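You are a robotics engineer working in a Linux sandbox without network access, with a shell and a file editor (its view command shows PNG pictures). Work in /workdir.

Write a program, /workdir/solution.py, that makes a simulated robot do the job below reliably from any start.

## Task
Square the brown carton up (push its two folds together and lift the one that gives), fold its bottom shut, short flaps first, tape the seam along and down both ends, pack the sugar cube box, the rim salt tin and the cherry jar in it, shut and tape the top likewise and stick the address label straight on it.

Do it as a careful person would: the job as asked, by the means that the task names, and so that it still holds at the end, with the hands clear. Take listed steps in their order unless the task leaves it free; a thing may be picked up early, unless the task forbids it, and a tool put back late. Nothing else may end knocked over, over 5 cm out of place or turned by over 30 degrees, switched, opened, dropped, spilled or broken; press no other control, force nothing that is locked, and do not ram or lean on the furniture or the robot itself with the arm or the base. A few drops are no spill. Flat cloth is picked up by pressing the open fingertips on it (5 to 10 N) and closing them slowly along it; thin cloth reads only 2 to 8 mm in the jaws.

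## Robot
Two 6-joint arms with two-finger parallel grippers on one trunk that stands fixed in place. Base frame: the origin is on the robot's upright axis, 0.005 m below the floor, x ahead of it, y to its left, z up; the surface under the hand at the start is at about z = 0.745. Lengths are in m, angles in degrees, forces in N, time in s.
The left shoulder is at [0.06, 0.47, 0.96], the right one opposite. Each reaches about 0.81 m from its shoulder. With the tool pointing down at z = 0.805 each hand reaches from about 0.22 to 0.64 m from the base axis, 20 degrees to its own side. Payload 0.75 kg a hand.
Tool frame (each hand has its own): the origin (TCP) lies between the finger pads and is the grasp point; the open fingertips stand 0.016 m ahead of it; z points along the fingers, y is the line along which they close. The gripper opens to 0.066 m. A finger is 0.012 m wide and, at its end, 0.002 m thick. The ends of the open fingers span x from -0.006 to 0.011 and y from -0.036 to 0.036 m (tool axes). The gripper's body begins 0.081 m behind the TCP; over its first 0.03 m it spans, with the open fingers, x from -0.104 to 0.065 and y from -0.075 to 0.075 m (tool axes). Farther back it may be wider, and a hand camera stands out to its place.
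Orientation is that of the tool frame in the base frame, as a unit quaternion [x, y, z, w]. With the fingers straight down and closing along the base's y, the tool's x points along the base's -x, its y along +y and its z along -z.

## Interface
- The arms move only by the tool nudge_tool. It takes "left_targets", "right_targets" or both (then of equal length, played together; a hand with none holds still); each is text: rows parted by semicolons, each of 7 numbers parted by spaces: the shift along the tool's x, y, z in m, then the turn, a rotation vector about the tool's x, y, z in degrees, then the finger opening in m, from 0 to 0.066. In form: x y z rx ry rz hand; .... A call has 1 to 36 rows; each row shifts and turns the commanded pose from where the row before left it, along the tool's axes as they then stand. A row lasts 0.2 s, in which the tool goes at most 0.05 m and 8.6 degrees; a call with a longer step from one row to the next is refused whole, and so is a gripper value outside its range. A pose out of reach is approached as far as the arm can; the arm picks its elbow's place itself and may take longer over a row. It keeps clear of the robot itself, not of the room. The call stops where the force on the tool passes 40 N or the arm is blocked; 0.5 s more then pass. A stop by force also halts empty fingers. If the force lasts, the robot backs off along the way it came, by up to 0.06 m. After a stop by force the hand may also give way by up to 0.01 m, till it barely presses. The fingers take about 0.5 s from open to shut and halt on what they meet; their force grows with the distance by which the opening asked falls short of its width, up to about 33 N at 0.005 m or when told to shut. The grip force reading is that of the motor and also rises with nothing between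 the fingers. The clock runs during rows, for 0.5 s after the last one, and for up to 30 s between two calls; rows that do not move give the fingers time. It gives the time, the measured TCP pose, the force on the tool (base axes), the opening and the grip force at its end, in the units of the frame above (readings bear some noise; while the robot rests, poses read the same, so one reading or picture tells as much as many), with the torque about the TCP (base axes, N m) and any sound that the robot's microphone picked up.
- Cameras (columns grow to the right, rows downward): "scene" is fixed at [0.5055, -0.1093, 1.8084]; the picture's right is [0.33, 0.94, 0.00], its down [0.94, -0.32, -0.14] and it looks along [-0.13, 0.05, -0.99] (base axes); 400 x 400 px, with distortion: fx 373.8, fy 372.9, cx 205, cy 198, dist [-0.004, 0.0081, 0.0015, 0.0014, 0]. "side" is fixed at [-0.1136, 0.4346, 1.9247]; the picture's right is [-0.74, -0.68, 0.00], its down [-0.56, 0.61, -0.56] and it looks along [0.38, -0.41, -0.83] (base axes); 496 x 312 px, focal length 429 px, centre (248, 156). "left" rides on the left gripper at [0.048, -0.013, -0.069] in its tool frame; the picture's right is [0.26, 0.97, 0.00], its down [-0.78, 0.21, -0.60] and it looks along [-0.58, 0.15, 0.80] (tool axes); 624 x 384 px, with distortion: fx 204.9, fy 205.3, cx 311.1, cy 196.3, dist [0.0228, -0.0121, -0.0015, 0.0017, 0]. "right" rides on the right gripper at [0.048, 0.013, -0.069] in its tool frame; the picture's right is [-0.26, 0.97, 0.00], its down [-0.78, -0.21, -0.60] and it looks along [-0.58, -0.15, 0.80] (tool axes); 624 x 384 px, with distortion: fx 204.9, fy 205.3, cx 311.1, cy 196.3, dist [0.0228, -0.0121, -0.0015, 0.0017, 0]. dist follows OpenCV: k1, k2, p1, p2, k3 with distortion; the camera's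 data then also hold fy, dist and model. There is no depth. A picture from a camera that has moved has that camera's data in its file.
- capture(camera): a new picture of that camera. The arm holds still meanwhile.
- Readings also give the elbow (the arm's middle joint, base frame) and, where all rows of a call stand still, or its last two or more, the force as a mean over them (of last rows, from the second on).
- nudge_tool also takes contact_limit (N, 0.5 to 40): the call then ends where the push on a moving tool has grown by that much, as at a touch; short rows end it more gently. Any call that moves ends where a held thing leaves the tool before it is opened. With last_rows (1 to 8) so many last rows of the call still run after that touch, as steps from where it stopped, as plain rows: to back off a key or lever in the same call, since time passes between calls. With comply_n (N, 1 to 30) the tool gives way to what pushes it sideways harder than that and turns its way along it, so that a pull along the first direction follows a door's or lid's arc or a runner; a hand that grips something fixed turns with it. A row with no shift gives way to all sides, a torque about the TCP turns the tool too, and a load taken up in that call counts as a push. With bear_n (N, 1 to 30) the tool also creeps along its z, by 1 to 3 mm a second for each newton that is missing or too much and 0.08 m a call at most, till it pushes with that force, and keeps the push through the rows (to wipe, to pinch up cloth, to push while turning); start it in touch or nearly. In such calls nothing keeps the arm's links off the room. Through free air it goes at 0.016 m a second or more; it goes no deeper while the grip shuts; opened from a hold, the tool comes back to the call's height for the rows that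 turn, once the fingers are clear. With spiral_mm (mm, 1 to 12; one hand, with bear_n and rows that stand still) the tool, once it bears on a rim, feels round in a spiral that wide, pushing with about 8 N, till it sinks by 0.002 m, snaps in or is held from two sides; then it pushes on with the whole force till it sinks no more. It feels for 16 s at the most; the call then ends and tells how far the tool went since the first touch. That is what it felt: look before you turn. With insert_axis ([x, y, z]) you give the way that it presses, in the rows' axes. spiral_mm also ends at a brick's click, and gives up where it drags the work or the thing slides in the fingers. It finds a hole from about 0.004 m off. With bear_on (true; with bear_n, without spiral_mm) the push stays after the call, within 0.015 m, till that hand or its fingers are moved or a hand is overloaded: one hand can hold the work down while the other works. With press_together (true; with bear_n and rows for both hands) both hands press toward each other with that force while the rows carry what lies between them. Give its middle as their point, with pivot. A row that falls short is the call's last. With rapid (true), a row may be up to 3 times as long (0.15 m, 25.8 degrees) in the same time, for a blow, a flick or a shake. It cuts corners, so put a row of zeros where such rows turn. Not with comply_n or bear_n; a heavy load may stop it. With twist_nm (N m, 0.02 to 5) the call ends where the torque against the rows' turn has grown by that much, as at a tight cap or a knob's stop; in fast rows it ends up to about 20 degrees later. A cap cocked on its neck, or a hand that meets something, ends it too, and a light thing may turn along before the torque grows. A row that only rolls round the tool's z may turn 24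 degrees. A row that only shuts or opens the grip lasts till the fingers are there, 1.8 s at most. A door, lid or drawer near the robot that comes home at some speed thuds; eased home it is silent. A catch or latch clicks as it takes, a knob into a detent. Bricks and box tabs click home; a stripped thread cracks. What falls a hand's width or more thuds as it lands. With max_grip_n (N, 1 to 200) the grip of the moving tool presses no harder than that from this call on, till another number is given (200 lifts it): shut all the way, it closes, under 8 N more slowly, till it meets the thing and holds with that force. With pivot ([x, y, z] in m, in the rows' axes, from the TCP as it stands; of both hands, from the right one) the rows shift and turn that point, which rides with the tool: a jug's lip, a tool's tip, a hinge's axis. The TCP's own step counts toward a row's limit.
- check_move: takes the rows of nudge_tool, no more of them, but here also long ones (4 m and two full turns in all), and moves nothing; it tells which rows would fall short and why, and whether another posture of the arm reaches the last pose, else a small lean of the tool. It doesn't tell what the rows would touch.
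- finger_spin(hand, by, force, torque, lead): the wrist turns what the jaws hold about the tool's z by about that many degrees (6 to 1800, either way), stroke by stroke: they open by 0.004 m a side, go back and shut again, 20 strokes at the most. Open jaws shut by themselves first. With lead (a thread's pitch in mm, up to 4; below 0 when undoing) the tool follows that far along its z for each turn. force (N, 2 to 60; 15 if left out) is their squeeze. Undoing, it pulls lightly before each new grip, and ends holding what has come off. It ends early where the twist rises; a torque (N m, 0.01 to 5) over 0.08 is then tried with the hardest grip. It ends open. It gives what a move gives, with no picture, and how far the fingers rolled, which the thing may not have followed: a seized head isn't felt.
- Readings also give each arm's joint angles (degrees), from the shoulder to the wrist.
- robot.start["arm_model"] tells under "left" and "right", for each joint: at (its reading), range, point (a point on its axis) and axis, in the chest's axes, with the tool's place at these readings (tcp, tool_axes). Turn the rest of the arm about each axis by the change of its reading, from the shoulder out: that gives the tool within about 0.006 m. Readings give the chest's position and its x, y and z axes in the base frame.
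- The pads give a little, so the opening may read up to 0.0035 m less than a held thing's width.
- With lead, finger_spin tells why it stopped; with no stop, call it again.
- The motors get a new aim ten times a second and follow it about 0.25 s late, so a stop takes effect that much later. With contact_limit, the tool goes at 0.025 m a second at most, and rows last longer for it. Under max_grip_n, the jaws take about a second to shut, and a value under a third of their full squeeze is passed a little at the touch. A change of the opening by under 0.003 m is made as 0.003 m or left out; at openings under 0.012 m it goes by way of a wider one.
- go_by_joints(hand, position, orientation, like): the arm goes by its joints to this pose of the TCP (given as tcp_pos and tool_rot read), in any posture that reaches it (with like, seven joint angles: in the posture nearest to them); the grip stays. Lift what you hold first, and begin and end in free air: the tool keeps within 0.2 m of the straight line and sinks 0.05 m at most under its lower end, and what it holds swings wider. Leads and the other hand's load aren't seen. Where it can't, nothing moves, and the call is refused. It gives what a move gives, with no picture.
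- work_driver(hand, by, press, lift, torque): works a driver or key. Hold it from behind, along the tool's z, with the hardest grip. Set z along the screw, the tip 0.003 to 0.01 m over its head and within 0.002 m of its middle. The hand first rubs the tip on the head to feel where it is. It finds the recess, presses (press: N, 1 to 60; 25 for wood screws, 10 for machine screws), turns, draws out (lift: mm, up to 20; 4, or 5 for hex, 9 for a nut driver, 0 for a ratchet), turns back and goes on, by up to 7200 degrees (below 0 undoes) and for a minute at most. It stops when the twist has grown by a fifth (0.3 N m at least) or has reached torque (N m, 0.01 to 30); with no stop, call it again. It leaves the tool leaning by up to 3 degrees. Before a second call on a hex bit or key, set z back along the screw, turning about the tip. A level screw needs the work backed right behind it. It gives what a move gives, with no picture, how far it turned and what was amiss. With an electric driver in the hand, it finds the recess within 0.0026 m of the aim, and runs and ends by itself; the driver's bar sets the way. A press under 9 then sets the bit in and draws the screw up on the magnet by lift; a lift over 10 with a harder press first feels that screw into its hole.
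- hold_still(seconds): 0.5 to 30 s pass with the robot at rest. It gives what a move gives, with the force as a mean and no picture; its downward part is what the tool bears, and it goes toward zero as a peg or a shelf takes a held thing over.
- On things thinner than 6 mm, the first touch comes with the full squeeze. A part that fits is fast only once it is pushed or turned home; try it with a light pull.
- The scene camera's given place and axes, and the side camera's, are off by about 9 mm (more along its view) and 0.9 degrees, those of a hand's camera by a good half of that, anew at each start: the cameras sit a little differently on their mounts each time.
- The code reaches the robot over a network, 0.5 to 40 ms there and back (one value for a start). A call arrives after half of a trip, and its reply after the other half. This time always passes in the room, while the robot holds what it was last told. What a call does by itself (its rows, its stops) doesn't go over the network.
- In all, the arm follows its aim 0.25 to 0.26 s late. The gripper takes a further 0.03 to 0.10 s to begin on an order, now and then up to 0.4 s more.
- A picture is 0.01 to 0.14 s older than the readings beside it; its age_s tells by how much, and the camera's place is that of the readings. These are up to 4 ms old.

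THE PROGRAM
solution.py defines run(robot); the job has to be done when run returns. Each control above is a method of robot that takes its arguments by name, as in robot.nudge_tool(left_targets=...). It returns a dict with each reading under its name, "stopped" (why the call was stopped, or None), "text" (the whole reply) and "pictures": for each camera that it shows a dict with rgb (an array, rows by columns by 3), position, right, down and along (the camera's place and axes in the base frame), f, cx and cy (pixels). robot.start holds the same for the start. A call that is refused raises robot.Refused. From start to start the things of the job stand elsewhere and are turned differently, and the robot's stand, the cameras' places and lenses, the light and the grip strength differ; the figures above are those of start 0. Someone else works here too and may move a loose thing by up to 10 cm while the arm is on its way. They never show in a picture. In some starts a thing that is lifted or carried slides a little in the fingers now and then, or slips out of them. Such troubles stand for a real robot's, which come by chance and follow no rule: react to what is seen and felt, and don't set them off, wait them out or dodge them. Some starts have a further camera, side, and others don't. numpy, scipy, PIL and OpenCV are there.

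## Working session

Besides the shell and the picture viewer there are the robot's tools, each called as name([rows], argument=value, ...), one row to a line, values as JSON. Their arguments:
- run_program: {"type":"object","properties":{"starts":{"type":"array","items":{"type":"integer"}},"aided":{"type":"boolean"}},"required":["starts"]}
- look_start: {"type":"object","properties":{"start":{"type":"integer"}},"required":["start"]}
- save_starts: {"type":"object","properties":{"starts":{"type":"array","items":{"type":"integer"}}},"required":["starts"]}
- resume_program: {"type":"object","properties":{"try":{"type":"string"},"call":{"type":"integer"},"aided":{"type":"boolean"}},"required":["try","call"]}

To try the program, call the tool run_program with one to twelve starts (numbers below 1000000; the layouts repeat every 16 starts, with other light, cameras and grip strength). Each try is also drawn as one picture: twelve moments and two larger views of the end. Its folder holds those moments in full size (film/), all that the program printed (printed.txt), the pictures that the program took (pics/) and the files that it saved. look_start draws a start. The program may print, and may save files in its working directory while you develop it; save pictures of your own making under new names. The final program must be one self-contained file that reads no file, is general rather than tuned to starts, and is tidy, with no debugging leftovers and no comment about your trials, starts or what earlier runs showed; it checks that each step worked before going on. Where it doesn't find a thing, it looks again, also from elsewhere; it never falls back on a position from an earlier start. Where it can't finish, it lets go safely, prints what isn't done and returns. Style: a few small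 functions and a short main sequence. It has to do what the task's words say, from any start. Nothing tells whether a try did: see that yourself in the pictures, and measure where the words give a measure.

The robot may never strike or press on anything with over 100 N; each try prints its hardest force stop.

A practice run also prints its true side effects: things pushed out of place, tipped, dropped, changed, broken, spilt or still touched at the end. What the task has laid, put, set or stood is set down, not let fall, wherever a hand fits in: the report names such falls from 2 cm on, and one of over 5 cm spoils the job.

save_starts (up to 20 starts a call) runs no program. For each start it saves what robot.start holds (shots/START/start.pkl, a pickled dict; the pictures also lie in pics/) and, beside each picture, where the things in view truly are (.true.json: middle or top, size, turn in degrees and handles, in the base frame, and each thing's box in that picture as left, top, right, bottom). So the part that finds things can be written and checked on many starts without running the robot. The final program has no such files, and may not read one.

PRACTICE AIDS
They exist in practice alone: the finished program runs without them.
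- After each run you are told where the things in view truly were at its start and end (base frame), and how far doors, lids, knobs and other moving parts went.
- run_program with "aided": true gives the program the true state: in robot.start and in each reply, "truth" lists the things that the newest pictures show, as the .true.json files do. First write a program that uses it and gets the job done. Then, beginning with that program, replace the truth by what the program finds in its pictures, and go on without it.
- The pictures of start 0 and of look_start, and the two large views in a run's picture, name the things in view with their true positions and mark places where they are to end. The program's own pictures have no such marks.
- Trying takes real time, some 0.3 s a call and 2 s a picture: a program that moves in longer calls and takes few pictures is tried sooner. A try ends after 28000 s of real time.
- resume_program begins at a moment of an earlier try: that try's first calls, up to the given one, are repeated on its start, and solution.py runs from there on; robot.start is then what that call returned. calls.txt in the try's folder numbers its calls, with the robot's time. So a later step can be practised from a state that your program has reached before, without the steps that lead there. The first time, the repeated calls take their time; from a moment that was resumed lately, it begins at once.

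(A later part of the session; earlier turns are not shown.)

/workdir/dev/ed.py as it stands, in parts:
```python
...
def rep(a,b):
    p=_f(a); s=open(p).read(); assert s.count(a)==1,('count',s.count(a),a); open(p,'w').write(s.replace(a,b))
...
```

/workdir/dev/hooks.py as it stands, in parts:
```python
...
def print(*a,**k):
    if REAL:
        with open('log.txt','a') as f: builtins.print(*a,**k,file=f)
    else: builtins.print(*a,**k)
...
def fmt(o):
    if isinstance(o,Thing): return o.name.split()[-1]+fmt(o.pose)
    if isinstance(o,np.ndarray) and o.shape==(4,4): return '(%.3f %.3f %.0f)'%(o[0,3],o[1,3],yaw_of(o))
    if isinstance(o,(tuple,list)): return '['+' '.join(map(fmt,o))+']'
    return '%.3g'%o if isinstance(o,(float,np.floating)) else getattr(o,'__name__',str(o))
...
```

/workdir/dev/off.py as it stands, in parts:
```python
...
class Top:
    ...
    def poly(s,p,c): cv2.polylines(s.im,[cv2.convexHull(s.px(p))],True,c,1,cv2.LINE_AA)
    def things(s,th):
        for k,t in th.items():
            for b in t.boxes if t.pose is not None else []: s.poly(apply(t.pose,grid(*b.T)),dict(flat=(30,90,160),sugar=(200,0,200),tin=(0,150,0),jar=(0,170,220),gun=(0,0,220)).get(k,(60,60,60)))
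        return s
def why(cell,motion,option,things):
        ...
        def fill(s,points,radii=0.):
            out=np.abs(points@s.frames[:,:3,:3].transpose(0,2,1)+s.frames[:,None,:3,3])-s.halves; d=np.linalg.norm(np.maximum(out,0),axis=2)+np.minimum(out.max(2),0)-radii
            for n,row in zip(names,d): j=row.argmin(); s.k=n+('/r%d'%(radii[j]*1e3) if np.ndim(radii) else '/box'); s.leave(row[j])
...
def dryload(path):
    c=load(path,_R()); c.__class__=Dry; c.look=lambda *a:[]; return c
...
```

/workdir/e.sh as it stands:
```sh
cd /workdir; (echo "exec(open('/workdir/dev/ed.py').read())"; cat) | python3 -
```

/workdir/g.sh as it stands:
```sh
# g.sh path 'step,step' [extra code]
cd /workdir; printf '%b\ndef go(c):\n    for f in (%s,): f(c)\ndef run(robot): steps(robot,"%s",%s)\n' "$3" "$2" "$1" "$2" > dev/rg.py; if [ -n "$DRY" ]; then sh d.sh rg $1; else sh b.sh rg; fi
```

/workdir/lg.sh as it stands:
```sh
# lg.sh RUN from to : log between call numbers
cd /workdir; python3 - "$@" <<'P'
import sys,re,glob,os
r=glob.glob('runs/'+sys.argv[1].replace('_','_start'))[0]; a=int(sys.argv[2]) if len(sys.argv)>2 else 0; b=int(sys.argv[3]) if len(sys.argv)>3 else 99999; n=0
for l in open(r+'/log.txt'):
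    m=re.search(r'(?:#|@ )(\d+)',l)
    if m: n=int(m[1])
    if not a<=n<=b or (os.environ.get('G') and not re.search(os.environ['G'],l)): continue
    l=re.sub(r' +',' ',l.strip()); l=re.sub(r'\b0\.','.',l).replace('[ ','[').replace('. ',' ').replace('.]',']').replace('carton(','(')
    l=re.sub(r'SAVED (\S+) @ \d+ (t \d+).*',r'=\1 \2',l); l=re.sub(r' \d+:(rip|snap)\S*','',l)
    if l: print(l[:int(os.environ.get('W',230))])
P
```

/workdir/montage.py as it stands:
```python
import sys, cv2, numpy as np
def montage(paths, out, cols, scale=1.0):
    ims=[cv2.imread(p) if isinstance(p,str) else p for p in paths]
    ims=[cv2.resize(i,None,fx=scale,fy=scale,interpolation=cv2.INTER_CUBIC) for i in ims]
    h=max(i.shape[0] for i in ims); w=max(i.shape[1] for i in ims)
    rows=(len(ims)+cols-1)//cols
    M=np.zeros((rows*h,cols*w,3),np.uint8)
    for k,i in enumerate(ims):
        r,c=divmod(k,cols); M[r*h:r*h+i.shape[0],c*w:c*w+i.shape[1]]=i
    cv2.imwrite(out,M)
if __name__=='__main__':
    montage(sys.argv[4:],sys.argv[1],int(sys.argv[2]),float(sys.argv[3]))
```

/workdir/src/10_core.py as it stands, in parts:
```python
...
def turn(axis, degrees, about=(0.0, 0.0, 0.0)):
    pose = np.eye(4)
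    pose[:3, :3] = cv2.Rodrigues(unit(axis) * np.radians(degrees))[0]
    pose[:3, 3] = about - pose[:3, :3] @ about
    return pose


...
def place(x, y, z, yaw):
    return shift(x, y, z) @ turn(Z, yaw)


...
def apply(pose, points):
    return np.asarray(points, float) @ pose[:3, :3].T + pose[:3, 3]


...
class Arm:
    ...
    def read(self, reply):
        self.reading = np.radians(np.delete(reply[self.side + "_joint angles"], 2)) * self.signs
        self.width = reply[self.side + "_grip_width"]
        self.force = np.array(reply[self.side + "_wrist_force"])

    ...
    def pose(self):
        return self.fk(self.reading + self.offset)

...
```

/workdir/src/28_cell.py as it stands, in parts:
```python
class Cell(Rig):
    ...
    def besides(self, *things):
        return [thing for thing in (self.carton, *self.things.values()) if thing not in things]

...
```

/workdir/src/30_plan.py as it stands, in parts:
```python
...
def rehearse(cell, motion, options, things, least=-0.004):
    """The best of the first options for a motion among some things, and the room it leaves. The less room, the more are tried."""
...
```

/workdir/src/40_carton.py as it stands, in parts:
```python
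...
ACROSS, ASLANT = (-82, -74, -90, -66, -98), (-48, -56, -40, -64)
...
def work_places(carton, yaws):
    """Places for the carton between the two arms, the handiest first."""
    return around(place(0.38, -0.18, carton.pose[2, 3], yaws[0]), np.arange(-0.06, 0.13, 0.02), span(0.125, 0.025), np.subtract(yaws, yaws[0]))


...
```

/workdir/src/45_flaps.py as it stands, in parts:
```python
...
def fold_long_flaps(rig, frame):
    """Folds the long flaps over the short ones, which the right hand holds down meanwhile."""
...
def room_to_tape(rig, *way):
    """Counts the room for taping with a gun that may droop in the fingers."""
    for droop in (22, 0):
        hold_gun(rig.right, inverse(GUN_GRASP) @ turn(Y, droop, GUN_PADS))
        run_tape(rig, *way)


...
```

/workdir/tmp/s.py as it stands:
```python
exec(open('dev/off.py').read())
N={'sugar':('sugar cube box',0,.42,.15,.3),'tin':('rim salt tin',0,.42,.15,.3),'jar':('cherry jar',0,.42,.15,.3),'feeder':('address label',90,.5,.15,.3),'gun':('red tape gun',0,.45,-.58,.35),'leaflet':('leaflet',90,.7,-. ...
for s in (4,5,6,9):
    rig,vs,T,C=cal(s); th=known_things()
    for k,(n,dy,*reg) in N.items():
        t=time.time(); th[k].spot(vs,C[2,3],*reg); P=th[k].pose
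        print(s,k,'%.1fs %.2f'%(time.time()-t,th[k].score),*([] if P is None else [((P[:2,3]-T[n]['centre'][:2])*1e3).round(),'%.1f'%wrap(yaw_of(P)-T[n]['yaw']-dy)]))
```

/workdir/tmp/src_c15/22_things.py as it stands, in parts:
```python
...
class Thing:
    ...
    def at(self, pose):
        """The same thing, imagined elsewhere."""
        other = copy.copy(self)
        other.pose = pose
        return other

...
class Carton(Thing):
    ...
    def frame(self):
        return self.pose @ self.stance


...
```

```bash
cd /workdir && cat > tmp/q.py <<'E'
exec(open('/workdir/dev/off.py').read())
c=dryload('120_start230/crease584'); k=c.carton; th=c.besides(k)
print([fmt(t) for t in th])
for end in (k.pose@turn(Z,1),place(.372,-.209,k.pose[2,3],-77),place(.36,-.23,k.pose[2,3],-64)):
  for corner in (1,-1):
    for dip,asl in ((9, 45), (35, 45), (9, 25), (30, 25), (45, 30),(55,45),(20,65),(45,60)):
        print(fmt(end),corner,dip,asl,why(c,slide,(k,end,corner,dip,asl),th))
T=Top(500).things({**c.things,'flat':k}); T.poly(np.c_[c.table[:,0],c.table[:,0,0]],(0,0,0)); cv2.imwrite('tmp/v.png',T.im)
E
python3 tmp/q.py | cut -c1-150
```

```text
['feeder(0.494 0.127 -23)', 'gun(0.391 -0.580 19)', 'leaflet(0.627 -0.221 -4)']
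(0.383 -0.188 -88) 1 9 45 the left arm does not reach=-1000
(0.383 -0.188 -88) 1 35 45 the left arm does not reach=-1000
(0.383 -0.188 -88) 1 9 25 the left arm does not reach=-1000
(0.383 -0.188 -88) 1 30 25 the left arm does not reach=-1000 feeder/r15=5
(0.383 -0.188 -88) 1 45 30 the left arm does not reach=-1000
(0.383 -0.188 -88) 1 55 45 the left arm does not reach=-1000
(0.383 -0.188 -88) 1 20 65 the left arm does not reach=-1000
(0.383 -0.188 -88) 1 45 60 the left arm does not reach=-1000
(0.383 -0.188 -88) -1 9 45 base/r35=-25 leaflet/r35=-23 leaflet/r33=-10 leaflet/r15=-8
(0.383 -0.188 -88) -1 35 45 leaflet/r35=-23 leaflet/r33=-10 leaflet/r15=-8 base/r15=5
(0.383 -0.188 -88) -1 9 25 base/r35=-11
(0.383 -0.188 -88) -1 30 25 
(0.383 -0.188 -88) -1 45 30 leaflet/r15=6 joint=7
(0.383 -0.188 -88) -1 55 45 leaflet/r35=-23 leaflet/r33=-10 leaflet/r15=-8
(0.383 -0.188 -88) -1 20 65 the right arm does not reach=-1000
(0.383 -0.188 -88) -1 45 60 the right arm does not reach=-1000
(0.372 -0.209 -77) 1 9 45 the left arm does not reach=-1000
(0.372 -0.209 -77) 1 35 45 the left arm does not reach=-1000
(0.372 -0.209 -77) 1 9 25 the left arm does not reach=-1000
(0.372 -0.209 -77) 1 30 25 the left arm does not reach=-1000 feeder/r15=5
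(0.372 -0.209 -77) 1 45 30 the left arm does not reach=-1000
(0.372 -0.209 -77) 1 55 45 the left arm does not reach=-1000
(0.372 -0.209 -77) 1 20 65 the left arm does not reach=-1000
(0.372 -0.209 -77) 1 45 60 the left arm does not reach=-1000
(0.372 -0.209 -77) -1 9 45 leaflet/r35=-45 base/r15=-33 leaflet/r15=-29 base/r35=-25 leaflet/r33=-17
(0.372 -0.209 -77) -1 35 45 leaflet/r35=-45 leaflet/r15=-29 base/r15=-26 leaflet/r33=-17
(0.372 -0.209 -77) -1 9 25 base/r15=-33 base/r35=-25 leaflet/r15=-2
(0.372 -0.209 -77) -1 30 25 base/r15=-12 leaflet/r15=-2
(0.372 -0.209 -77) -1 45 30 leaflet/r15=-9 base/r15=-7 leaflet/r35=-6 joint=7
(0.372 -0.209 -77) -1 55 45 leaflet/r35=-45 leaflet/r15=-29 leaflet/r33=-17 base/r14=10
(0.372 -0.209 -77) -1 20 65 the right arm does not reach=-1000
(0.372 -0.209 -77) -1 45 60 the right arm does not reach=-1000
(0.360 -0.230 -64) 1 9 45 the left arm does not reach=-1000
(0.360 -0.230 -64) 1 35 45 the left arm does not reach=-1000
(0.360 -0.230 -64) 1 9 25 the left arm does not reach=-1000
(0.360 -0.230 -64) 1 30 25 the left arm does not reach=-1000 feeder/r15=5
(0.360 -0.230 -64) 1 45 30 the left arm does not reach=-1000
(0.360 -0.230 -64) 1 55 45 the left arm does not reach=-1000
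(0.360 -0.230 -64) 1 20 65 the left arm does not reach=-1000
(0.360 -0.230 -64) 1 45 60 the left arm does not reach=-1000
(0.360 -0.230 -64) -1 9 45 the right arm does not reach=-1000
(0.360 -0.230 -64) -1 35 45 the right arm does not reach=-1000
(0.360 -0.230 -64) -1 9 25 base/r14=-44 base/r15=-33 leaflet/r15=-26 base/r35=-24 leaflet/r35=-15
(0.360 -0.230 -64) -1 30 25 base/r15=-36 leaflet/r15=-26 leaflet/r35=-15
(0.360 -0.230 -64) -1 45 30 leaflet/r15=-31 leaflet/r35=-22 base/r9=-12 base/r15=-7 joint=7 leaflet/r33=10
(0.360 -0.230 -64) -1 55 45 the right arm does not reach=-1000
(0.360 -0.230 -64) -1 20 65 the left arm does not reach=-1000
(0.360 -0.230 -64) -1 45 60 the left arm does not reach=-1000
```

View /workdir/tmp/v.png

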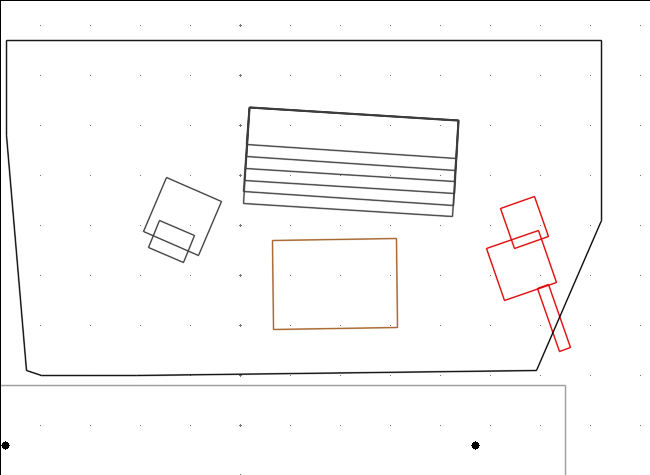

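```bash
cd /workdir && cat > tmp/q.py <<'E'
exec(open('/workdir/dev/off.py').read())
c=dryload('120_start230/crease584'); k=c.carton; th=c.besides(k)
for end in (place(.372,-.209,k.pose[2,3],-77),place(.36,-.23,k.pose[2,3],-64)):
  for corner,asl in ((1,20),(1,15),(-1,15)):
    for dip in (9,20,30,45):
        print(fmt(end),corner,dip,asl,why(c,slide,(k,end,corner,dip,asl),th))
def close(rig,carton):
    rig.fill(apply(carton.pose, carton.points))
    fold_long_flaps(rig, carton.frame)
    for stray in (np.eye(4), place(0.004, 0.012, 0, 4)):
        room_to_tape(rig, carton.frame @ stray, 106, 15)
th=[t for t in th if t.name!='tape gun']
for e in work_places(k,ASLANT):
    try: print(fmt(e),'%.0f'%(1e3*rehearse(c,close,[(k.at(e),)],th)[1]),end='; ')
    except Failed: pass
E
python3 tmp/q.py | cut -c1-1500
```

```text
(0.372 -0.209 -77) 1 9 20 the left arm does not reach=-1000
(0.372 -0.209 -77) 1 20 20 feeder/r15=-5
(0.372 -0.209 -77) 1 30 20 feeder/r15=3
(0.372 -0.209 -77) 1 45 20 
(0.372 -0.209 -77) 1 9 15 feeder/r15=-2 feeder/r33=7
(0.372 -0.209 -77) 1 20 15 feeder/r15=-7
(0.372 -0.209 -77) 1 30 15 feeder/r15=3
(0.372 -0.209 -77) 1 45 15 
(0.372 -0.209 -77) -1 9 15 base/r15=-33 base/r35=-24 leaflet/r14=10
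(0.372 -0.209 -77) -1 20 15 base/r15=-12 leaflet/r14=10
(0.372 -0.209 -77) -1 30 15 base/r14=-4 base/r15=6 leaflet/r14=10
(0.372 -0.209 -77) -1 45 15 base/r14=4 joint=8 leaflet/r14=10
(0.360 -0.230 -64) 1 9 20 the left arm does not reach=-1000
(0.360 -0.230 -64) 1 20 20 feeder/r15=-5
(0.360 -0.230 -64) 1 30 20 feeder/r15=3
(0.360 -0.230 -64) 1 45 20 
(0.360 -0.230 -64) 1 9 15 feeder/r15=-2 feeder/r33=7
(0.360 -0.230 -64) 1 20 15 feeder/r15=-7
(0.360 -0.230 -64) 1 30 15 feeder/r15=3
(0.360 -0.230 -64) 1 45 15 
(0.360 -0.230 -64) -1 9 15 base/r14=-44 base/r15=-33 leaflet/r15=-14 base/r35=6 leaflet/r35=10
(0.360 -0.230 -64) -1 20 15 base/r15=-39 leaflet/r15=-14 leaflet/r35=10
(0.360 -0.230 -64) -1 30 15 base/r15=-36 leaflet/r15=-14 leaflet/r35=10
(0.360 -0.230 -64) -1 45 15 leaflet/r15=-14 base/r9=-12 base/r15=-7 joint=7 leaflet/r35=10
(0.360 -0.230 -64) 0; 
```

```bash
cd /workdir && sh e.sh <<'E'
rep("(9, 25), (30, 25), (45, 30))]","(9, 25), (30, 25), (45, 30), (45, 18))]")
E
cat > tmp/q.py <<'E'
exec(open('/workdir/dev/off.py').read())
c=dryload('120_start230/crease584'); k=c.carton; th=[t for t in c.besides(k) if t.name!='tape gun']
for yaw in (-56,-64,-72):
  for x,y in ((.34,-.23),(.35,-.23),(.36,-.23),(.37,-.23),(.35,-.205),(.36,-.205),(.35,-.255),(.36,-.255)):
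    kk=k.at(place(x,y,k.pose[2,3],yaw))
    print(fmt(kk.pose),why(c,fold_long_flaps,(kk.frame,),th)[:34],'|',why(c,room_to_tape,(kk.frame,106,15),th)[:34],'|',why(c,room_to_tape,(kk.frame@place(0.004, 0.012, 0, 4),106,15),th)[:34])
E
python3 tmp/q.py | cut -c1-1500; sh g.sh 120_start230/crease584 'pl' 'def pl(c): attempt(c,place_for_taping)'
```

```text
(0.340 -0.230 -56) base/r15=-33 base/r35=2 | base/r15=3 base/r13=10 | base/r15=3 base/r13=8
(0.350 -0.230 -56) base/r15=-24 base/r35=2 | base/r15=3 | base/r15=3
(0.360 -0.230 -56) base/r15=-14 base/r35=2 | base/r15=3 | leaflet/r31=1 base/r15=3
(0.370 -0.230 -56) base/r15=-4 base/r35=2 | base/r15=3 | leaflet/r31=-8 base/r15=3
(0.350 -0.205 -56) base/r15=-24 base/r35=2 | base/r15=3 | base/r15=3
(0.360 -0.205 -56) base/r15=-14 base/r35=2 | base/r15=3 | leaflet/r31=2 base/r15=3
(0.350 -0.255 -56) base/r15=-24 base/r35=2 joint=3 | base/r15=3 | base/r15=3
(0.360 -0.255 -56) base/r15=-14 base/r35=2 joint=4 | base/r15=3 | base/r15=3
(0.340 -0.230 -64) base/r15=-5 base/r35=3 | the right arm does not reach=-1000 | base/r15=3
(0.350 -0.230 -64) base/r35=4 base/r15=4 | joint=0 base/r15=3 | base/r15=3
(0.360 -0.230 -64) base/r35=5 | joint=0 base/r15=3 | base/r15=3
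(0.370 -0.230 -64) base/r35=7 | the right arm does not reach=-1000 | base/r15=3 joint=8
(0.350 -0.205 -64) base/r35=4 base/r15=4 | the right arm does not reach=-1000 | the right arm does not reach=-1000
(0.360 -0.205 -64) base/r35=5 | the right arm does not reach=-1000 | the right arm does not reach=-1000
(0.350 -0.255 -64) base/r35=4 base/r15=4 | the left arm does not reach=-1000 | the left arm does not reach=-1000
(0.360 -0.255 -64) base/r35=5 | the left arm does not reach=-1000 | the left arm does not reach=-1000
(0.340 -0.230 -72) base/r35=9 | the right arm does not reach=-1000 | the right arm does not reach=-1000
(0.350 -0.230 -72)  | the right arm does not reach=-1000 | the right arm does not reach=-1000
(0.360 -0.230 -72)  | the right arm does not reach=-1000 | the right arm does not reach=-1000
(0.370 -0.230 -72) joint=9 | the right arm does not reach=-1000 | the right arm does not reach=-1000
(0.350 -0.205 -72)  | the right arm does not reach=-1000 | the right arm does not reach=-1000
(0.360 -0.205 -72)  | the right arm does not reach=-1000 | the right arm does not reach=-1000
(0.350 -0.255 -72) the left arm does not reach=-1000 | the right arm does not reach=-1000 | the left arm does not reach=-1000
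(0.360 -0.255 -72) the left arm does not reach=-1000 | the right arm does not reach=-1000 | the left arm does not reach=-1000
built
```

resume_program(try="120_start230", call=584, aided=true)

```text
start 230: the program ran to its end; ended at 1141 s after 31 calls; force stops 0; side effects: none; picture: runs/128_start230/film.png
truly, at the start (base frame, m): brown carton middle [0.332, -0.089, 0.737], turned -99.0 degrees; sugar cube box middle [0.272, 0.153, 0.752], turned -134.0 degrees; brown carton inside top [0.283, -0.082, 0.823], turned -99.0 degrees; rim salt tin middle [0.368, 0.335, 0.752], turned 2.0 degrees; cherry jar middle [0.362, 0.087, 0.765], turned 25.0 degrees; address label middle [0.496, 0.126, 0.81], turned -114.0 degrees; brown carton left bottom flap middle [0.244, -0.04, 0.744], turned to 0.0 degrees (shut 90.0, open 0.0); brown carton left wall middle [0.338, -0.055, 0.744], turned to 2.0 degrees (shut 90.0, open 0.0); brown carton front bottom flap middle [0.235, -0.074, 0.737], turned to 0.0 degrees (shut 90.0, open 0.0); label feeder middle [0.519, 0.116, 0.772], turned -114.0 degrees; brown carton left top flap middle [0.431, -0.069, 0.744], turned to 0.0 degrees (shut 90.0, open 0.0); brown carton front top flap middle [0.43, -0.105, 0.737], turned to 0.0 degrees (shut 90.0, open 0.0); brown carton back bottom flap middle [0.208, -0.242, 0.747], turned to 0.0 degrees (shut 90.0, open 0.0); brown carton back wall middle [0.306, -0.257, 0.747], turned to 178.0 degrees (shut 90.0, open 0.0); brown carton back top flap middle [0.404, -0.272, 0.747], turned to 0.0 degrees (shut 90.0, open 0.0)
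truly, at the end (base frame, m): brown carton middle [0.442, -0.195, 0.792], turned -64.0 degrees; sugar cube box middle [0.367, -0.232, 0.759], turned -65.0 degrees; brown carton inside top [0.364, -0.232, 0.743], turned -64.0 degrees; rim salt tin middle [0.332, -0.158, 0.759], turned -63.0 degrees; cherry jar middle [0.402, -0.308, 0.772], turned -100.0 degrees; address label middle [0.496, 0.126, 0.81], turned -114.0 degrees; brown carton back top flap middle [0.283, -0.264, 0.891], turned to 0.6 degrees (shut 90.0, open 0.0); brown carton left top flap middle [0.324, -0.153, 0.867], turned to 58.0 degrees (shut 90.0, open 0.0); brown carton right top flap middle [0.401, -0.306, 0.868], turned to 55.9 degrees (shut 90.0, open 0.0); brown carton front top flap middle [0.442, -0.195, 0.891], turned to -0.1 degrees (shut 90.0, open 0.0); brown carton left wall middle [0.31, -0.12, 0.792], turned to 92.1 degrees (shut 90.0, open 0.0); brown carton back wall middle [0.283, -0.264, 0.792], turned to 87.9 degrees (shut 90.0, open 0.0); brown carton right wall middle [0.415, -0.339, 0.792], turned to 92.1 degrees (shut 90.0, open 0.0); brown carton left bottom flap middle [0.327, -0.159, 0.74], turned to 89.7 degrees (shut 90.0, open 0.0); brown carton back bottom flap middle [0.322, -0.245, 0.737], turned to 90.0 degrees (shut 90.0, open 0.0); brown carton right bottom flap middle [0.398, -0.3, 0.74], turned to 89.7 degrees (shut 90.0, open 0.0)
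truly, parts that move: brown carton left bottom flap turns from 90 (shut) to 0 (open) degrees: 0 at the start, 0 to 109.3 on the way, 89.7 at the end; brown carton left wall turns from 90 (shut) to 0 (open) degrees: 2 at the start, 2 to 135 on the way, 92.1 at the end; brown carton front bottom flap turns from 90 (shut) to 0 (open) degrees: 0 at the start, -0.5 to 90.3 on the way, 90 at the end; brown carton left top flap turns from 90 (shut) to 0 (open) degrees: 0 at the start, 0 to 113 on the way, 58 at the end; brown carton front top flap turns from 90 (shut) to 0 (open) degrees: 0 at the start, -0.2 to 2.1 on the way, -0.1 at the end; brown carton back bottom flap turns from 90 (shut) to 0 (open) degrees: 0 at the start, -0.4 to 90.3 on the way, 90 at the end; brown carton back wall turns from 90 (shut) to 0 (open) degrees: 178 at the start, 45 to 178 on the way, 87.9 at the end; brown carton back top flap turns from 90 (shut) to 0 (open) degrees: 0 at the start, -0.1 to 2.6 on the way, 0.6 at the end
```

```bash
cd /workdir && W=190 sh lg.sh 128_230
```

```text
?work_on_the_carton 3s no; plan work_on_the_carton 3s room 0 [(.360 -.230 -64) 1]
?work_on_the_carton 0s [(.360 -.230 -64) 1] room 0; plan slide 0s room 15 [(.383 -.188 -89) (.360 -.230 -64) 1 45 18]
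#601 felt roll 180 th 92 l[-124 -26 -28 -105 -87 -29] f32 r[124 27 -23 105 90 -23] f17 lag 6
#603 felt roll -180 th 92 l[-124 -26 -21 -105 -88 -21] f27 r[124 28 -24 104 91 -25] f13 lag 7
#605 carried roll 180 th 92 l[-125 -25 -21 -106 -87 -21] f19 r[123 27 -25 103 90 -26] f12 lag 6
#615 LOC (.362 -.231 -64) moved (.002 .001 -0) skew 3 hits [168] err [-1 1 1] yaw -.4 roll -180 tilt -.0 th 92 fl 89 89 90 90 | 58 55 0 0
?close 0s [(.362 -.231 -64)] room 2;=pl615 t 1141
```

```bash
cd /workdir && sh e.sh <<'E'
rep("(-48, -56, -40, -64)","(-48, -56, -40, -60, -64)")
E
cat src/20_view.py src/25_eyes.py; cat par.sh po.sh tmp/p.py
```

```text
# ---------------------------------------------------------------- cameras

class Camera:
    """A camera, its seat (on the tool, or in the room if it has no arm) and the tone in which it shows card."""

    def __init__(self, name, start, arm=None):
        data = start["pictures"][name]
        self.name, self.arm, self.card = name, arm, None
        self.focal = np.array([data["f"], data.get("fy", data["f"])])
        self.centre = np.array([data["cx"], data["cy"]]) - 0.5
        self.dist = np.array(data.get("dist", np.zeros(5)), float)
        self.seat = shift(*data["position"])
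        self.seat[:3, :3] = Rotation.from_matrix(np.column_stack([data["right"], data["down"], data["along"]])).as_matrix()
        if arm:
            self.seat = inverse(arm.pose) @ self.seat

    def look(self, robot):
        return View(self, robot.capture(camera=self.name)["pictures"][self.name]["rgb"])


class View:
    """One picture, as logarithms of its colours, and the place it was taken from."""

    def __init__(self, camera, rgb):
        self.camera = camera
        self.tone = np.log(cv2.GaussianBlur(rgb.astype(np.float32), (0, 0), 0.8) + 6)
        self.reading = camera.arm and camera.arm.reading
        self.settle()

    def settle(self):
        """Places the view by what is now known about its camera and arm."""
        arm = self.camera.arm
        self.pose = arm.fk(self.reading + arm.offset) @ self.camera.seat if arm else self.camera.seat

    @cached_property
    def figure(self):
        """How much each pixel looks like what is sought: card, unless set otherwise. What looks like the robot stays unknown."""
        relative = self.tone - self.camera.card
        card = np.clip(1 + (relative[..., 0] - relative[..., 2]) / 0.36, -0.1, 1.1)
        dark = ((relative[..., 0] < -0.55) & (card < 0.45)).astype(np.uint8)
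        card[cv2.dilate(cv2.erode(dark, np.ones((5, 5))), np.ones((9, 9))) > 0] = np.nan
        return card

    def project(self, points):
        x, y, z = np.moveaxis((points - self.pose[:3, 3]) @ self.pose[:3, :3], -1, 0)
        x, y = np.where(z > 0.01, (x, y), 9) / np.maximum(z, 0.01)
        k1, k2, p1, p2, k3 = self.camera.dist
        r = np.minimum(x * x + y * y, 4)
        gain = 1 + r * (k1 + r * (k2 + r * k3)) + 2 * np.clip(p1 * y + p2 * x, -0.1, 0.1)
        return np.stack([x * gain + p2 * r, y * gain + p1 * r], -1) * self.camera.focal + self.camera.centre


def sample(image, pixels):
    """The image's values at any array of pixels; not a number outside it."""
    flat = np.clip(pixels, -9, 9999).astype(np.float32).reshape(-1, pixels.shape[-2], 2)
    values = cv2.remap(image, flat, None, cv2.INTER_LINEAR, borderValue=(np.nan,) * 4)
    return values.reshape(pixels.shape[:-1] + image.shape[2:])


def outline(view, corners):
    """Points along the silhouette of a convex body, as mixes of its corners, with their outward normals."""
    rays = corners - view.pose[:3, 3]
    ahead = unit(np.sum(rays / np.linalg.norm(rays, axis=1)[:, None], 0))
    across = np.linalg.svd([ahead])[2][1:]
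    ring = cv2.convexHull((rays @ across.T / np.maximum(rays @ ahead, 1e-3)[:, None]).astype(np.float32), returnPoints=False)[:, 0]
    single, mixes, steps = np.eye(len(corners)), [], []
    lengths = np.linalg.norm(corners[ring] - corners[np.roll(ring, 1)], axis=1)
    for a, b, count in zip(ring, np.roll(ring, 1), lengths // min(0.012, 0.9 * lengths.max())):
        for share in np.linspace(0.05, 0.95, int(count)):
            mixes.append(single[a] + share * (single[b] - single[a]))
            steps.append(0.001 * unit(corners[b] - corners[a]))
    points = np.array(mixes) @ corners
    pixels = view.project(points)
    normals = (view.project(points + steps) - pixels)[:, ::-1] * (1, -1)
    outward = pixels - view.project(0.99 * points + 0.01 * corners.mean(0))
    normals *= (np.sign(np.sum(normals * outward, 1)) / (np.linalg.norm(normals, axis=1) + 1e-9))[:, None]
    return np.array(mixes), pixels, normals


def figure_edges(view, corners, reach):
    """Where the figure ends in a picture, within `reach` pixels of the body's expected silhouette."""
    mixes, pixels, normals = outline(view, corners)
    steps = np.arange(-reach - 3, reach + 3.1, 0.5)
    profiles = sample(view.figure, pixels[:, None] + normals[:, None] * steps[:, None])
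    falls = np.nan_to_num(sliding_window_view(profiles, 13, axis=1) @ np.sign(np.arange(6, -7, -1)) / 6)
    best = np.argmax(falls - 0.15 * np.abs(steps[6:-6]) / max(reach, 10), 1)
    seen = falls.max(1) > 0.5
    return mixes[seen], (pixels + normals * steps[6:-6][best, None])[seen], normals[seen]


def fit_edges(views, body, spread, reaches, further=list):
    """Fits the numbers that `body` turns into corners to the figure's edges. Gives them, and how many edge points agree."""
    guess = np.zeros(len(spread))
    for reach in reaches:
        found = [figure_edges(view, body(guess * spread), reach) for view in views]

        def misses(trial):
            corners = body(trial * spread)
            return [np.sum((view.project(mixes @ corners) - pixels) * normals, 1)
                    for view, (mixes, pixels, normals) in zip(views, found)]

        def costs(trial):
            miss = np.hstack(misses(trial)) / max(0.7, reach / 6)
            return np.r_[np.sign(miss) * np.sqrt(np.log1p(miss ** 2)), trial, further()]

        guess = least_squares(costs, guess, max_nfev=8).x
    return guess * spread, np.sum(np.abs(np.hstack(misses(guess))) < 2)


# ---------------------------------------------------------------- finding things by their looks

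WARM, RED, GREEN, YELLOW, BRIGHT = np.array([[1, 0, -1], [1, -1, 0], [-1, 1, 0], [0, 1, -1], [0, 1, 0]], np.float32)
ROUND = [np.nan]


def ring(radius, z, x=0.0, y=0.0, count=16):
    angles = np.arange(count) * 2 * np.pi / count
    return np.c_[x + radius * np.cos(angles), y + radius * np.sin(angles), np.full(count, z)]


def arc(radius, z, degrees):
    return np.array([radius * heading(yaw) + z * Z for yaw in np.linspace(-degrees, degrees, 9)])


def line(x0, x1, y, z, count=8):
    return np.linspace((x0, y, z), (x1, y, z), count)


def border(x0, x1, y0, y1, z, gap):
    """Points just inside the sides of a level rectangle, and points just outside them."""
    xs, ys = np.linspace(x0, x1, 7)[1:-1], np.linspace(y0, y1, 7)[1:-1]
    return [np.array([(x, y, z) for x in xs for y in (y0 - out, y1 + out)] + [(x, y, z) for y in ys for x in (x0 - out, x1 + out)])
            for out in (-gap, gap)]


def likeness(views, marks, spots, floor):
    """How well the best views show a thing at each spot (x, y, yaw), from 0 to 1.

    A mark is two rows of points on the thing, the colour in which the first should exceed the second
    (None: any), and by how much. The marks of a round thing turn to face each view."""
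    scores = np.ones((len(views), len(spots)))
    for score, view in zip(scores, views):
        facing = np.arctan2(view.pose[1, 3] - spots[:, 1:2], view.pose[0, 3] - spots[:, :1])
        yaws = np.where(np.isnan(spots[:, 2:]), facing, np.radians(spots[:, 2:]))
        alive, cos, sin = np.arange(len(spots)), np.cos(yaws), np.sin(yaws)
        for inner, outer, colour, contrast in marks:
            x, y, z = np.r_[inner, outer].T
            for i in np.array_split(alive, 1 + len(alive) // 2000) if len(alive) else []:
                points = [spots[i, :1] + cos[i] * x - sin[i] * y, spots[i, 1:2] + sin[i] * x + cos[i] * y, floor + z + 0 * cos[i]]
                tones = sample(view.tone, view.project(np.stack(points, -1)))
                step = np.nan_to_num(tones[:, :len(inner)] - tones[:, len(inner):])
                step = np.abs(step).max(-1) if colour is None else step @ colour
                score[i] *= np.tanh(np.maximum(1.25 * step / contrast - 0.25, 0)).mean(1)
            alive = np.flatnonzero(score)
    return np.sort(scores ** (1 / len(marks)), 0)[-3:].mean(0)


def search(views, marks, floor, xs, ys, yaws):
    """The pose at which a thing shows best in a region, and its likeness there. The first two marks guide the search."""
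    spots = grid(xs, ys, yaws)
    scores = likeness(views, marks[:2], spots, floor)
    around = grid(*[(axis[1] - axis[0]) * np.array([-1, 0, 1]) if len(axis) > 1 else [0] for axis in (xs, ys, yaws)])
    for keep, scale in ((400, 0.33), (40, 0.33), (20, 0.2), (10, 0.12), (5, 0.07), (3, 0.04)):
        spots = (spots[np.argsort(scores)[-keep:], None] + scale * around).reshape(-1, 3)
        scores = likeness(views, marks, spots, floor)
    x, y, yaw = spots[np.argmax(scores)]
    return place(x, y, floor, np.nan_to_num(yaw)), scores.max()


# ---------------------------------------------------------------- the survey

SURVEY = [((0.37, 0.12, 1.1, -90, 90, -60), (0.42, -0.34, 1.11, -40, 50, 30)),
          ((0.3, 0.06, 1.03, -30, 80, -30), (0.43, -0.46, 1.0, 0, 100, 90)),
          ((0.26, 0.21, 1.02, -50, 90, -60), (0.28, -0.28, 0.99, 20, 90, 30)),
          ((0.27, 0.08, 1.03, -30, 30, 90), (0.31, -0.31, 1.0, 0, 60, -30)),
          ((0.39, 0.23, 1.09, -40, 100, 60), (0.41, -0.37, 0.99, -10, 30, -90)),
          ((0.26, 0.07, 0.96, -70, 80, 90), (0.44, -0.33, 1.06, 50, 100, -60)),
          ((0.43, 0.02, 0.97, -70, 50, 60), (0.28, -0.44, 1.0, 90, 30, 90)),
          ((0.38, 0.23, 0.98, -70, 50, -30), (0.26, -0.53, 1.06, 20, 50, 0))]
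FINGER_CORNERS = np.array([(0.0067, -0.0339, 0.016), (0.0067, 0.0339, 0.016)])


def finger_corners(views):
    """The pixels at which a hand's camera shows the far corners of its open fingertips."""
    view = views[0]
    brightest = np.exp(np.max([view.tone[..., 0] for view in views], 0))
    hand = view.pose @ inverse(view.camera.seat)
    corners = []
    for corner in FINGER_CORNERS:
        expected, beyond = view.project(apply(hand, [corner, corner * (1.07, 0.99, 1.06)]))
        pixels = (expected + grid(np.arange(-36, 37), np.arange(-36, 37))).astype(int)
        values = brightest[pixels[:, 1], pixels[:, 0]]
        dark = pixels[values < np.percentile(values, [1, 80]) @ (0.6, 0.4)]
        ahead = dark @ unit(beyond - expected)
        corners.append(dark[ahead > ahead.max() - 1].mean(0))
    return np.array(corners)


def calibrate(views, rough):
    """Learns the errors of all cameras and joints from the flat carton's outline. Gives its exact place."""
    albums = {view.camera: [other for other in views if other.camera is view.camera] for view in views}
    inside = apply(rough, grid(np.linspace(-0.11, 0.11, 12), np.linspace(-0.25, 0.08, 16), [0]))
    for camera, album in albums.items():
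        tones = np.vstack([sample(view.tone, view.project(inside)) for view in album])
        camera.card = np.median(tones[tones @ WARM > 0.38], 0)
    seats = {camera: camera.seat for camera in albums}
    fingers = {album[0]: finger_corners(album) for camera, album in albums.items() if camera.arm}

    def body(numbers):
        for camera, errors in zip(albums, numbers[4:].reshape(-1, 12)):
            camera.seat = seats[camera] @ twist(errors[:6])
            if camera.arm:
                camera.arm.offset = errors[6:]
        for view in views:
            view.settle()
        return apply(rough @ place(*numbers[:4]), FLAT)

    def finger_misses():
        return 3 * np.ravel([view.project(apply(view.pose @ inverse(view.camera.seat), FINGER_CORNERS)) - pixels
                             for view, pixels in fingers.items()])

    on_arm = (0.008, 0.008, 0.012, 0.012, 0.012, 0.012, 0.02, 0.012, 0.012, 0.06, 0.03, 0.03)
    fixed = (0.008, 0.008, 0.015, 0.02, 0.02, 0.02, 0, 0, 0, 0, 0, 0)
    spread = np.hstack([(0.1, 0.1, 0.005, 20)] + [on_arm if camera.arm else fixed for camera in albums])
    numbers, _ = fit_edges(views, body, spread, (36, 24, 14, 8, 5, 4), finger_misses)
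    body(numbers)
    return rough @ place(*numbers[:4])
cd /workdir; P=$1; shift; L=${@:-0 1 2 3 4 5 6 7 8 9 10 11 12 13 14 15 23 25 31 33 41 58}; rm -f tmp/o_*.txt; echo $L | tr ' ' '\n' | xargs -P2 -I{} sh -c "python3 $P {} > tmp/o_{}.txt 2>&1"; for k in $L; do cat tmp/o_$k.txt; done
cd /workdir; grep -v "^$" tmp/o.txt | python3 -c "
import sys,re
for blk in sys.stdin.read().split('== ')[1:]:
    k=blk.split()[0]; out=[]
    for it in re.split(r'[;\n]',blk[len(k):]):
        it=it.strip(); m=[int(x) for x in re.findall(r'=(-?\d+)',it)]; t=re.findall(r' (\d+)s ',it)
        if (m and min(m)<${1:-6}) or it.startswith(('FAIL','NO','OK','!')) or 'drag' in it or 'Error' in it or (t and int(t[0])>25): out.append(re.sub(r'\b0\.','.',it)[:130])
    print(k,'; '.join(out))"
exec(open('dev/off.py').read())
_lg=Cell.let_go
def lg(s,*a): print('!RETRY',end='; '); _lg(s,*a)
Cell.let_go=lg
for k in map(int,sys.argv[1:]):
    c=dry(k); print('\n==',k,end=' '); t0=time.time()
    try:
        for _,*fs in JOB:
            for f in fs: attempt(c,f)
        print('OK %d'%(time.time()-t0))
    except Failed as e: print('FAIL',e,[x.name for x in traceback.extract_tb(e.__traceback__)][1:])
```

```bash
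cd /workdir && awk 'length>130 {print FILENAME":"FNR": "length}' src/*.py | tr '\n' ' '; awk 'length>120' src/*.py | wc -l; python3 -m pyflakes --version; python3 -m black --version
```

```text
src/20_view.py:67: 131 src/20_view.py:134: 131 src/22_things.py:20: 134 src/22_things.py:32: 134 src/22_things.py:46: 144 src/22_things.py:58: 140 src/22_things.py:72: 139 src/22_things.py:73: 141 src/22_things.py:81: 147 src/22_things.py:84: 141 src/22_things.py:94: 140 src/28_cell.py:128: 132 src/40_carton.py:14: 142 src/40_carton.py:26: 132 src/40_carton.py:37: 141 src/40_carton.py:59: 133 src/40_carton.py:94: 134 src/40_carton.py:156: 140 src/40_carton.py:188: 159 src/40_carton.py:199: 143 src/45_flaps.py:22: 135 src/45_flaps.py:37: 136 src/50_tape.py:7: 133 src/60_pack.py:47: 139 src/60_pack.py:73: 140 src/60_pack.py:113: 131 src/70_label.py:31: 142 63
python3.13: No module named pyflakes
python3.13: No module named black
```

```bash
cd /workdir && rm -rf tmp/src_c16 && cp -r src tmp/src_c16 && cat > dev/wrap.py <<'E'
import tokenize,io,ast,glob
W=124
for f in sorted(glob.glob('/workdir/src/*.py')):
    src=open(f).read(); ref=ast.dump(ast.parse(src)); L=src.split('\n'); stack=[]; C={}
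    for t in tokenize.generate_tokens(io.StringIO(src).readline):
        r,c=t.start
        if t.type==tokenize.OP and t.string in '([{': stack.append(c+1)
        elif t.type==tokenize.OP and t.string in ')]}': stack.pop()
        elif stack and t.string==',' : C.setdefault(r-1,[]).append((len(stack),c+1,stack[-1]))
        elif stack and t.string in('for','and','or'): C.setdefault(r-1,[]).append((len(stack)-.5,c-1,stack[-1]))
    for i,l in enumerate(L):
        if len(l)>W:
            last=lambda d,c:l[c:].count('(')+l[c:].count('[')+l[c:].count('{')<=l[c:].count(')')+l[c:].count(']')+l[c:].count('}')
            ok=[(d,-c,ind) for d,c,ind in C.get(i,[]) if c<=W and l[:c].strip() and 12<len(l[c:].strip())<=W-ind and last(d,c)]
            if ok:
                d,c,ind=min(ok); L[i]=l[:-c].rstrip()+'\n'+' '*ind+l[-c:].strip(); print(L[i])
            else: print('!!',f[-12:],i+1,l)
    new='\n'.join(L); assert ast.dump(ast.parse(new))==ref; open(f,'w').write(new)
E
python3 dev/wrap.py
```

```text
        return min(0.2 * np.min([q - JOINT_LOW, JOINT_HIGH - q]), 0.2 * bend,
                   1 - np.cos((q[:, 2].min() - JOINT_LOW[2]) / 2))
!! c/10_core.py 342         """Runs joint paths together. After a stop, which friction alone can cause, it goes on gently while it makes headway."""
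!! c/20_view.py 39         """How much each pixel looks like what is sought: card, unless set otherwise. What looks like the robot stays unknown."""
    ring = cv2.convexHull((rays @ across.T / np.maximum(rays @ ahead, 1e-3)[:, None]).astype(np.float32),
                          returnPoints=False)[:, 0]
    return [np.array([(x, y, z) for x in xs for y in (y0 - out, y1 + out)] + [(x, y, z) for y in ys
                                                                              for x in (x0 - out, x1 + out)])
                points = [spots[i, :1] + cos[i] * x - sin[i] * y, spots[i, 1:2] + sin[i] * x + cos[i] * y,
                          floor + z + 0 * cos[i]]
        return np.vstack([grid(*(np.linspace(low, high, 2 + int((high - low) / 0.05)) for low, high in box.T))
                          for box in self.boxes])
!! 22_things.py 32         """Looks for the thing within some reach of a point of the table, and near a yaw if one is given. False if it is not there."""
        own = np.r_[grid((-LONG, LONG), (-0.084, 0.084), (0.004 - below, above - 0.004)),
                    grid((-0.119, 0.119), (-WIDE, WIDE), (-below, above))]
    drawings = [(u, v, 0) for v,
                row in ((0.225, (-0.14, -0.043, 0.055, 0.153)), (0.135, (-0.143, -0.045, 0.055)), (0.062, (-0.085, 0.103)))
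    text, seam, handle = line(-0.027, 0.027, 0.0085, 0.034), line(-0.04, 0.04, -0.011, 0.034), line(-0.145, -0.04,
                                                                                                    -0.019, 0.045)
                     [(arc(0.027, 0.017, 50), arc(0.045, 0, 80), GREEN, 0.25),
                      (arc(0.027, 0.017, 50), arc(0.005, 0.034, 50), GREEN, 0.25),
                      (arc(0.0265, 0.026, 65), arc(0.023, 0.034, 70), GREEN, 0.2),
                      (arc(0.026, 0.009, 65), arc(0.03, 0.001, 75), GREEN, 0.2),
                     [(ring(0.008, 0.06), ring(0.042, 0.06), YELLOW, 0.5),
                      (ring(0.016, 0.06), ring(0.034, 0.055), YELLOW, 0.5),
                        [(grid([-0.005, 0.02, 0.04], [-0.027, 0.027], [0.075]),
                          grid([-0.005, 0.02, 0.04], [-0.049, 0.049], [0.075]), BRIGHT, 0.8),
                         (grid([0.04], [-0.027, 0, 0.027], [0.075]), grid([0.071], [-0.045, 0, 0.045], [0.075]),
                          BRIGHT, 0.8),
                        [[(-0.033, -0.06, 0), (0.085, 0.06, 0.075)], [(-0.057, -0.038, 0.07), (0, 0.038, 0.075)]], 0.01,
                        range(-90, 91, 10)),
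                      (np.r_[handle - 0.007 * Y, handle + 0.007 * Y],
                       np.r_[handle - 0.015 * Y, handle + 0.015 * Y], None, 0.4)],
                         [[(-0.0965 + 0.0235 * i, -0.21, 0), (0.0965, 0.21, 0.0442 * (i + 1))] for i in range(6)], 0.02,
                         range(-40, 41, 8))}
        if any(arm.leeway([q]) > 0.01 and (arm.chain(q)[1][3] - arm.shoulder) @ heading(bearing) > 0.1
               for q in arm.postures(pose)):
            step = normals * gap * view.camera.focal / np.linalg.norm(mixes @ corners[0] - view.pose[:3, 3],
                                                                      axis=1)[:, None]
!! c/30_plan.py 77     """The best of the first options for a motion among some things, and the room it leaves. The less room, the more are tried."""
    height, dip, lead = (np.interp(angle, (52, 70, 90, 116), row)
                         for row in ((0.014, 0.045, 0.078, 0.078), (77, 62, 45, 36), (1, 0.7, 0, 0)))
!! 40_carton.py 20     """The open hand with one finger against the right fold and the other over the top wall, when the fold is open by an angle.
    y = -0.12 - (0.17 - inward) * cos + min(0.002 - 0.0035 * sin,
                                            (0.01 * cos - 0.0035) / sin) - 0.0067 * np.sin(np.radians(swivel))
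    meets = [astride_fold(flat @ shift(0, y, z), 2, 0, swivel)
             for y, z in ((-0.014, 0.025), (-0.014, 0.006), (-0.014, 0), (gap - 0.009, 0))]
!! 40_carton.py 59     """Pushes the flat carton's folds together, ever harder, and lifts the right one till it gives. Gives the effort that it took."""
    rig.move({right: [astride_fold(flat @ shift(z=0.0004 * (135 - angle)), angle)
                      for angle in range(135, 84, -10)]}, step=0.008)
              right: [astride_fold(flat, *stage) for stage in ((44, 0.006 * effort), (50, 0.005 * effort))]},
             step=0.006, degrees=3.5)
    stages = [(carton, 0), (carton, 0.012), (carton, high), (rolls[0], high), *((stage, 0.018) for stage in (*rolls, goal)),
              (goal, -0.001)]
        return {left: [frame @ astride(aslant, dip) for frame in frames],
                right: [frame @ turn(Z, 180) @ astride(aslant, 57 - aslant / 2) for frame in frames]}
    return around(place(0.38, -0.18, carton.pose[2, 3], yaws[0]), np.arange(-0.06, 0.13, 0.02), span(0.125, 0.025),
                  np.subtract(yaws, yaws[0]))
        return shift(-right.grip / 2) @ tips(on_flap(-X, angle, np.interp(angle, (0, 60), (0.068, 0.061)), 0,
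                                                     gap + side), 0, 90, roll)
        return {left: [frame @ left_tips(*stage) for stage in stages],
                right: [frame @ right_tips(*stage) for stage in stages]}
    route = [frame @ tips(on_flap(Y, angle, np.interp(angle, (40, 70), (0.071, 0.062)),
                                  np.interp(angle, (70, 80), (along, 0.05)), gap),
        if min(yaws) - 6 < yaw_of(carton.pose) < max(yaws) + 6 and possible(cell, work, [(carton,)],
                                                                            cell.besides(carton), least):
GUN_BALLS = np.array([(0.01, 0, 0.029, 0), (-0.14, -0.019, 0.029, 0.018), (-0.1, -0.019, 0.029, 0.018),
                      (0.11, -0.025, 0.029, 0.028),
    return frame @ shift(*0.002 * push) @ turn(hand[:3, 0],
                                               20 * np.cross(roller[:3, 3] - pads, push) @ hand[:3, 0], pads) @ hand
!! c/50_tape.py 90     """Rolls tape up the far end wall, along the seam and down the near one, and cuts it, while the left hand holds the carton."""
    along = [(-0.122, ON_TOP, 80, 0, -6), (-0.122, ON_TOP, 78), (-0.13, ON_TOP, 45), (-0.141, 0.064, 25),
             (-0.142, 0.04, 22),
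SLOTS = {"sugar": (0.001, [(0, 76), (180, 76)]), "tin": (-0.081, [(0, 115), (180, 53)]),
         "jar": (0.082, [(180, 115), (0, 53)])}
        return [pose @ grasp for pose in (shift(z=0.085) @ good.pose, shift(*inward + height * Z) @ good.pose,
                                          shift(z=height) @ end, end)]
    arm.load = 0.1, np.c_[apply(inverse(grasp),
                                grid(np.array([0, -0.5, 0.5]) * (length - width), [0], [0.025])), [0.02] * 3]
    return lifts + [(drag_good, thing, end, side, yaw + 90, dip)
                    for dip, yaw, side in itertools.product((90, 83), bearings(thing), (0, 1))]
!! c/60_pack.py 104     """Chooses an option for a motion of the carton. If all are cramped, the loose things that can be are moved out of the way."""
                    move_away(cell, thing, thing.pose, lambda rig,
                              moved: rehearse(cell, motion, [option], [moved.grown()], least))
    rig.move({left: [feeder.pose @ shift(x, 0, z) @ pinch
                     for x, z in ((0, 0.015), (-0.02, 0.03), (-0.03, 0.08), (-0.03, 0.14))]}, step=0.006)
!! c/90_main.py 16     """Tries a step up to five times, letting go and looking again in between. Where room was short, it makes do with less."""
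```

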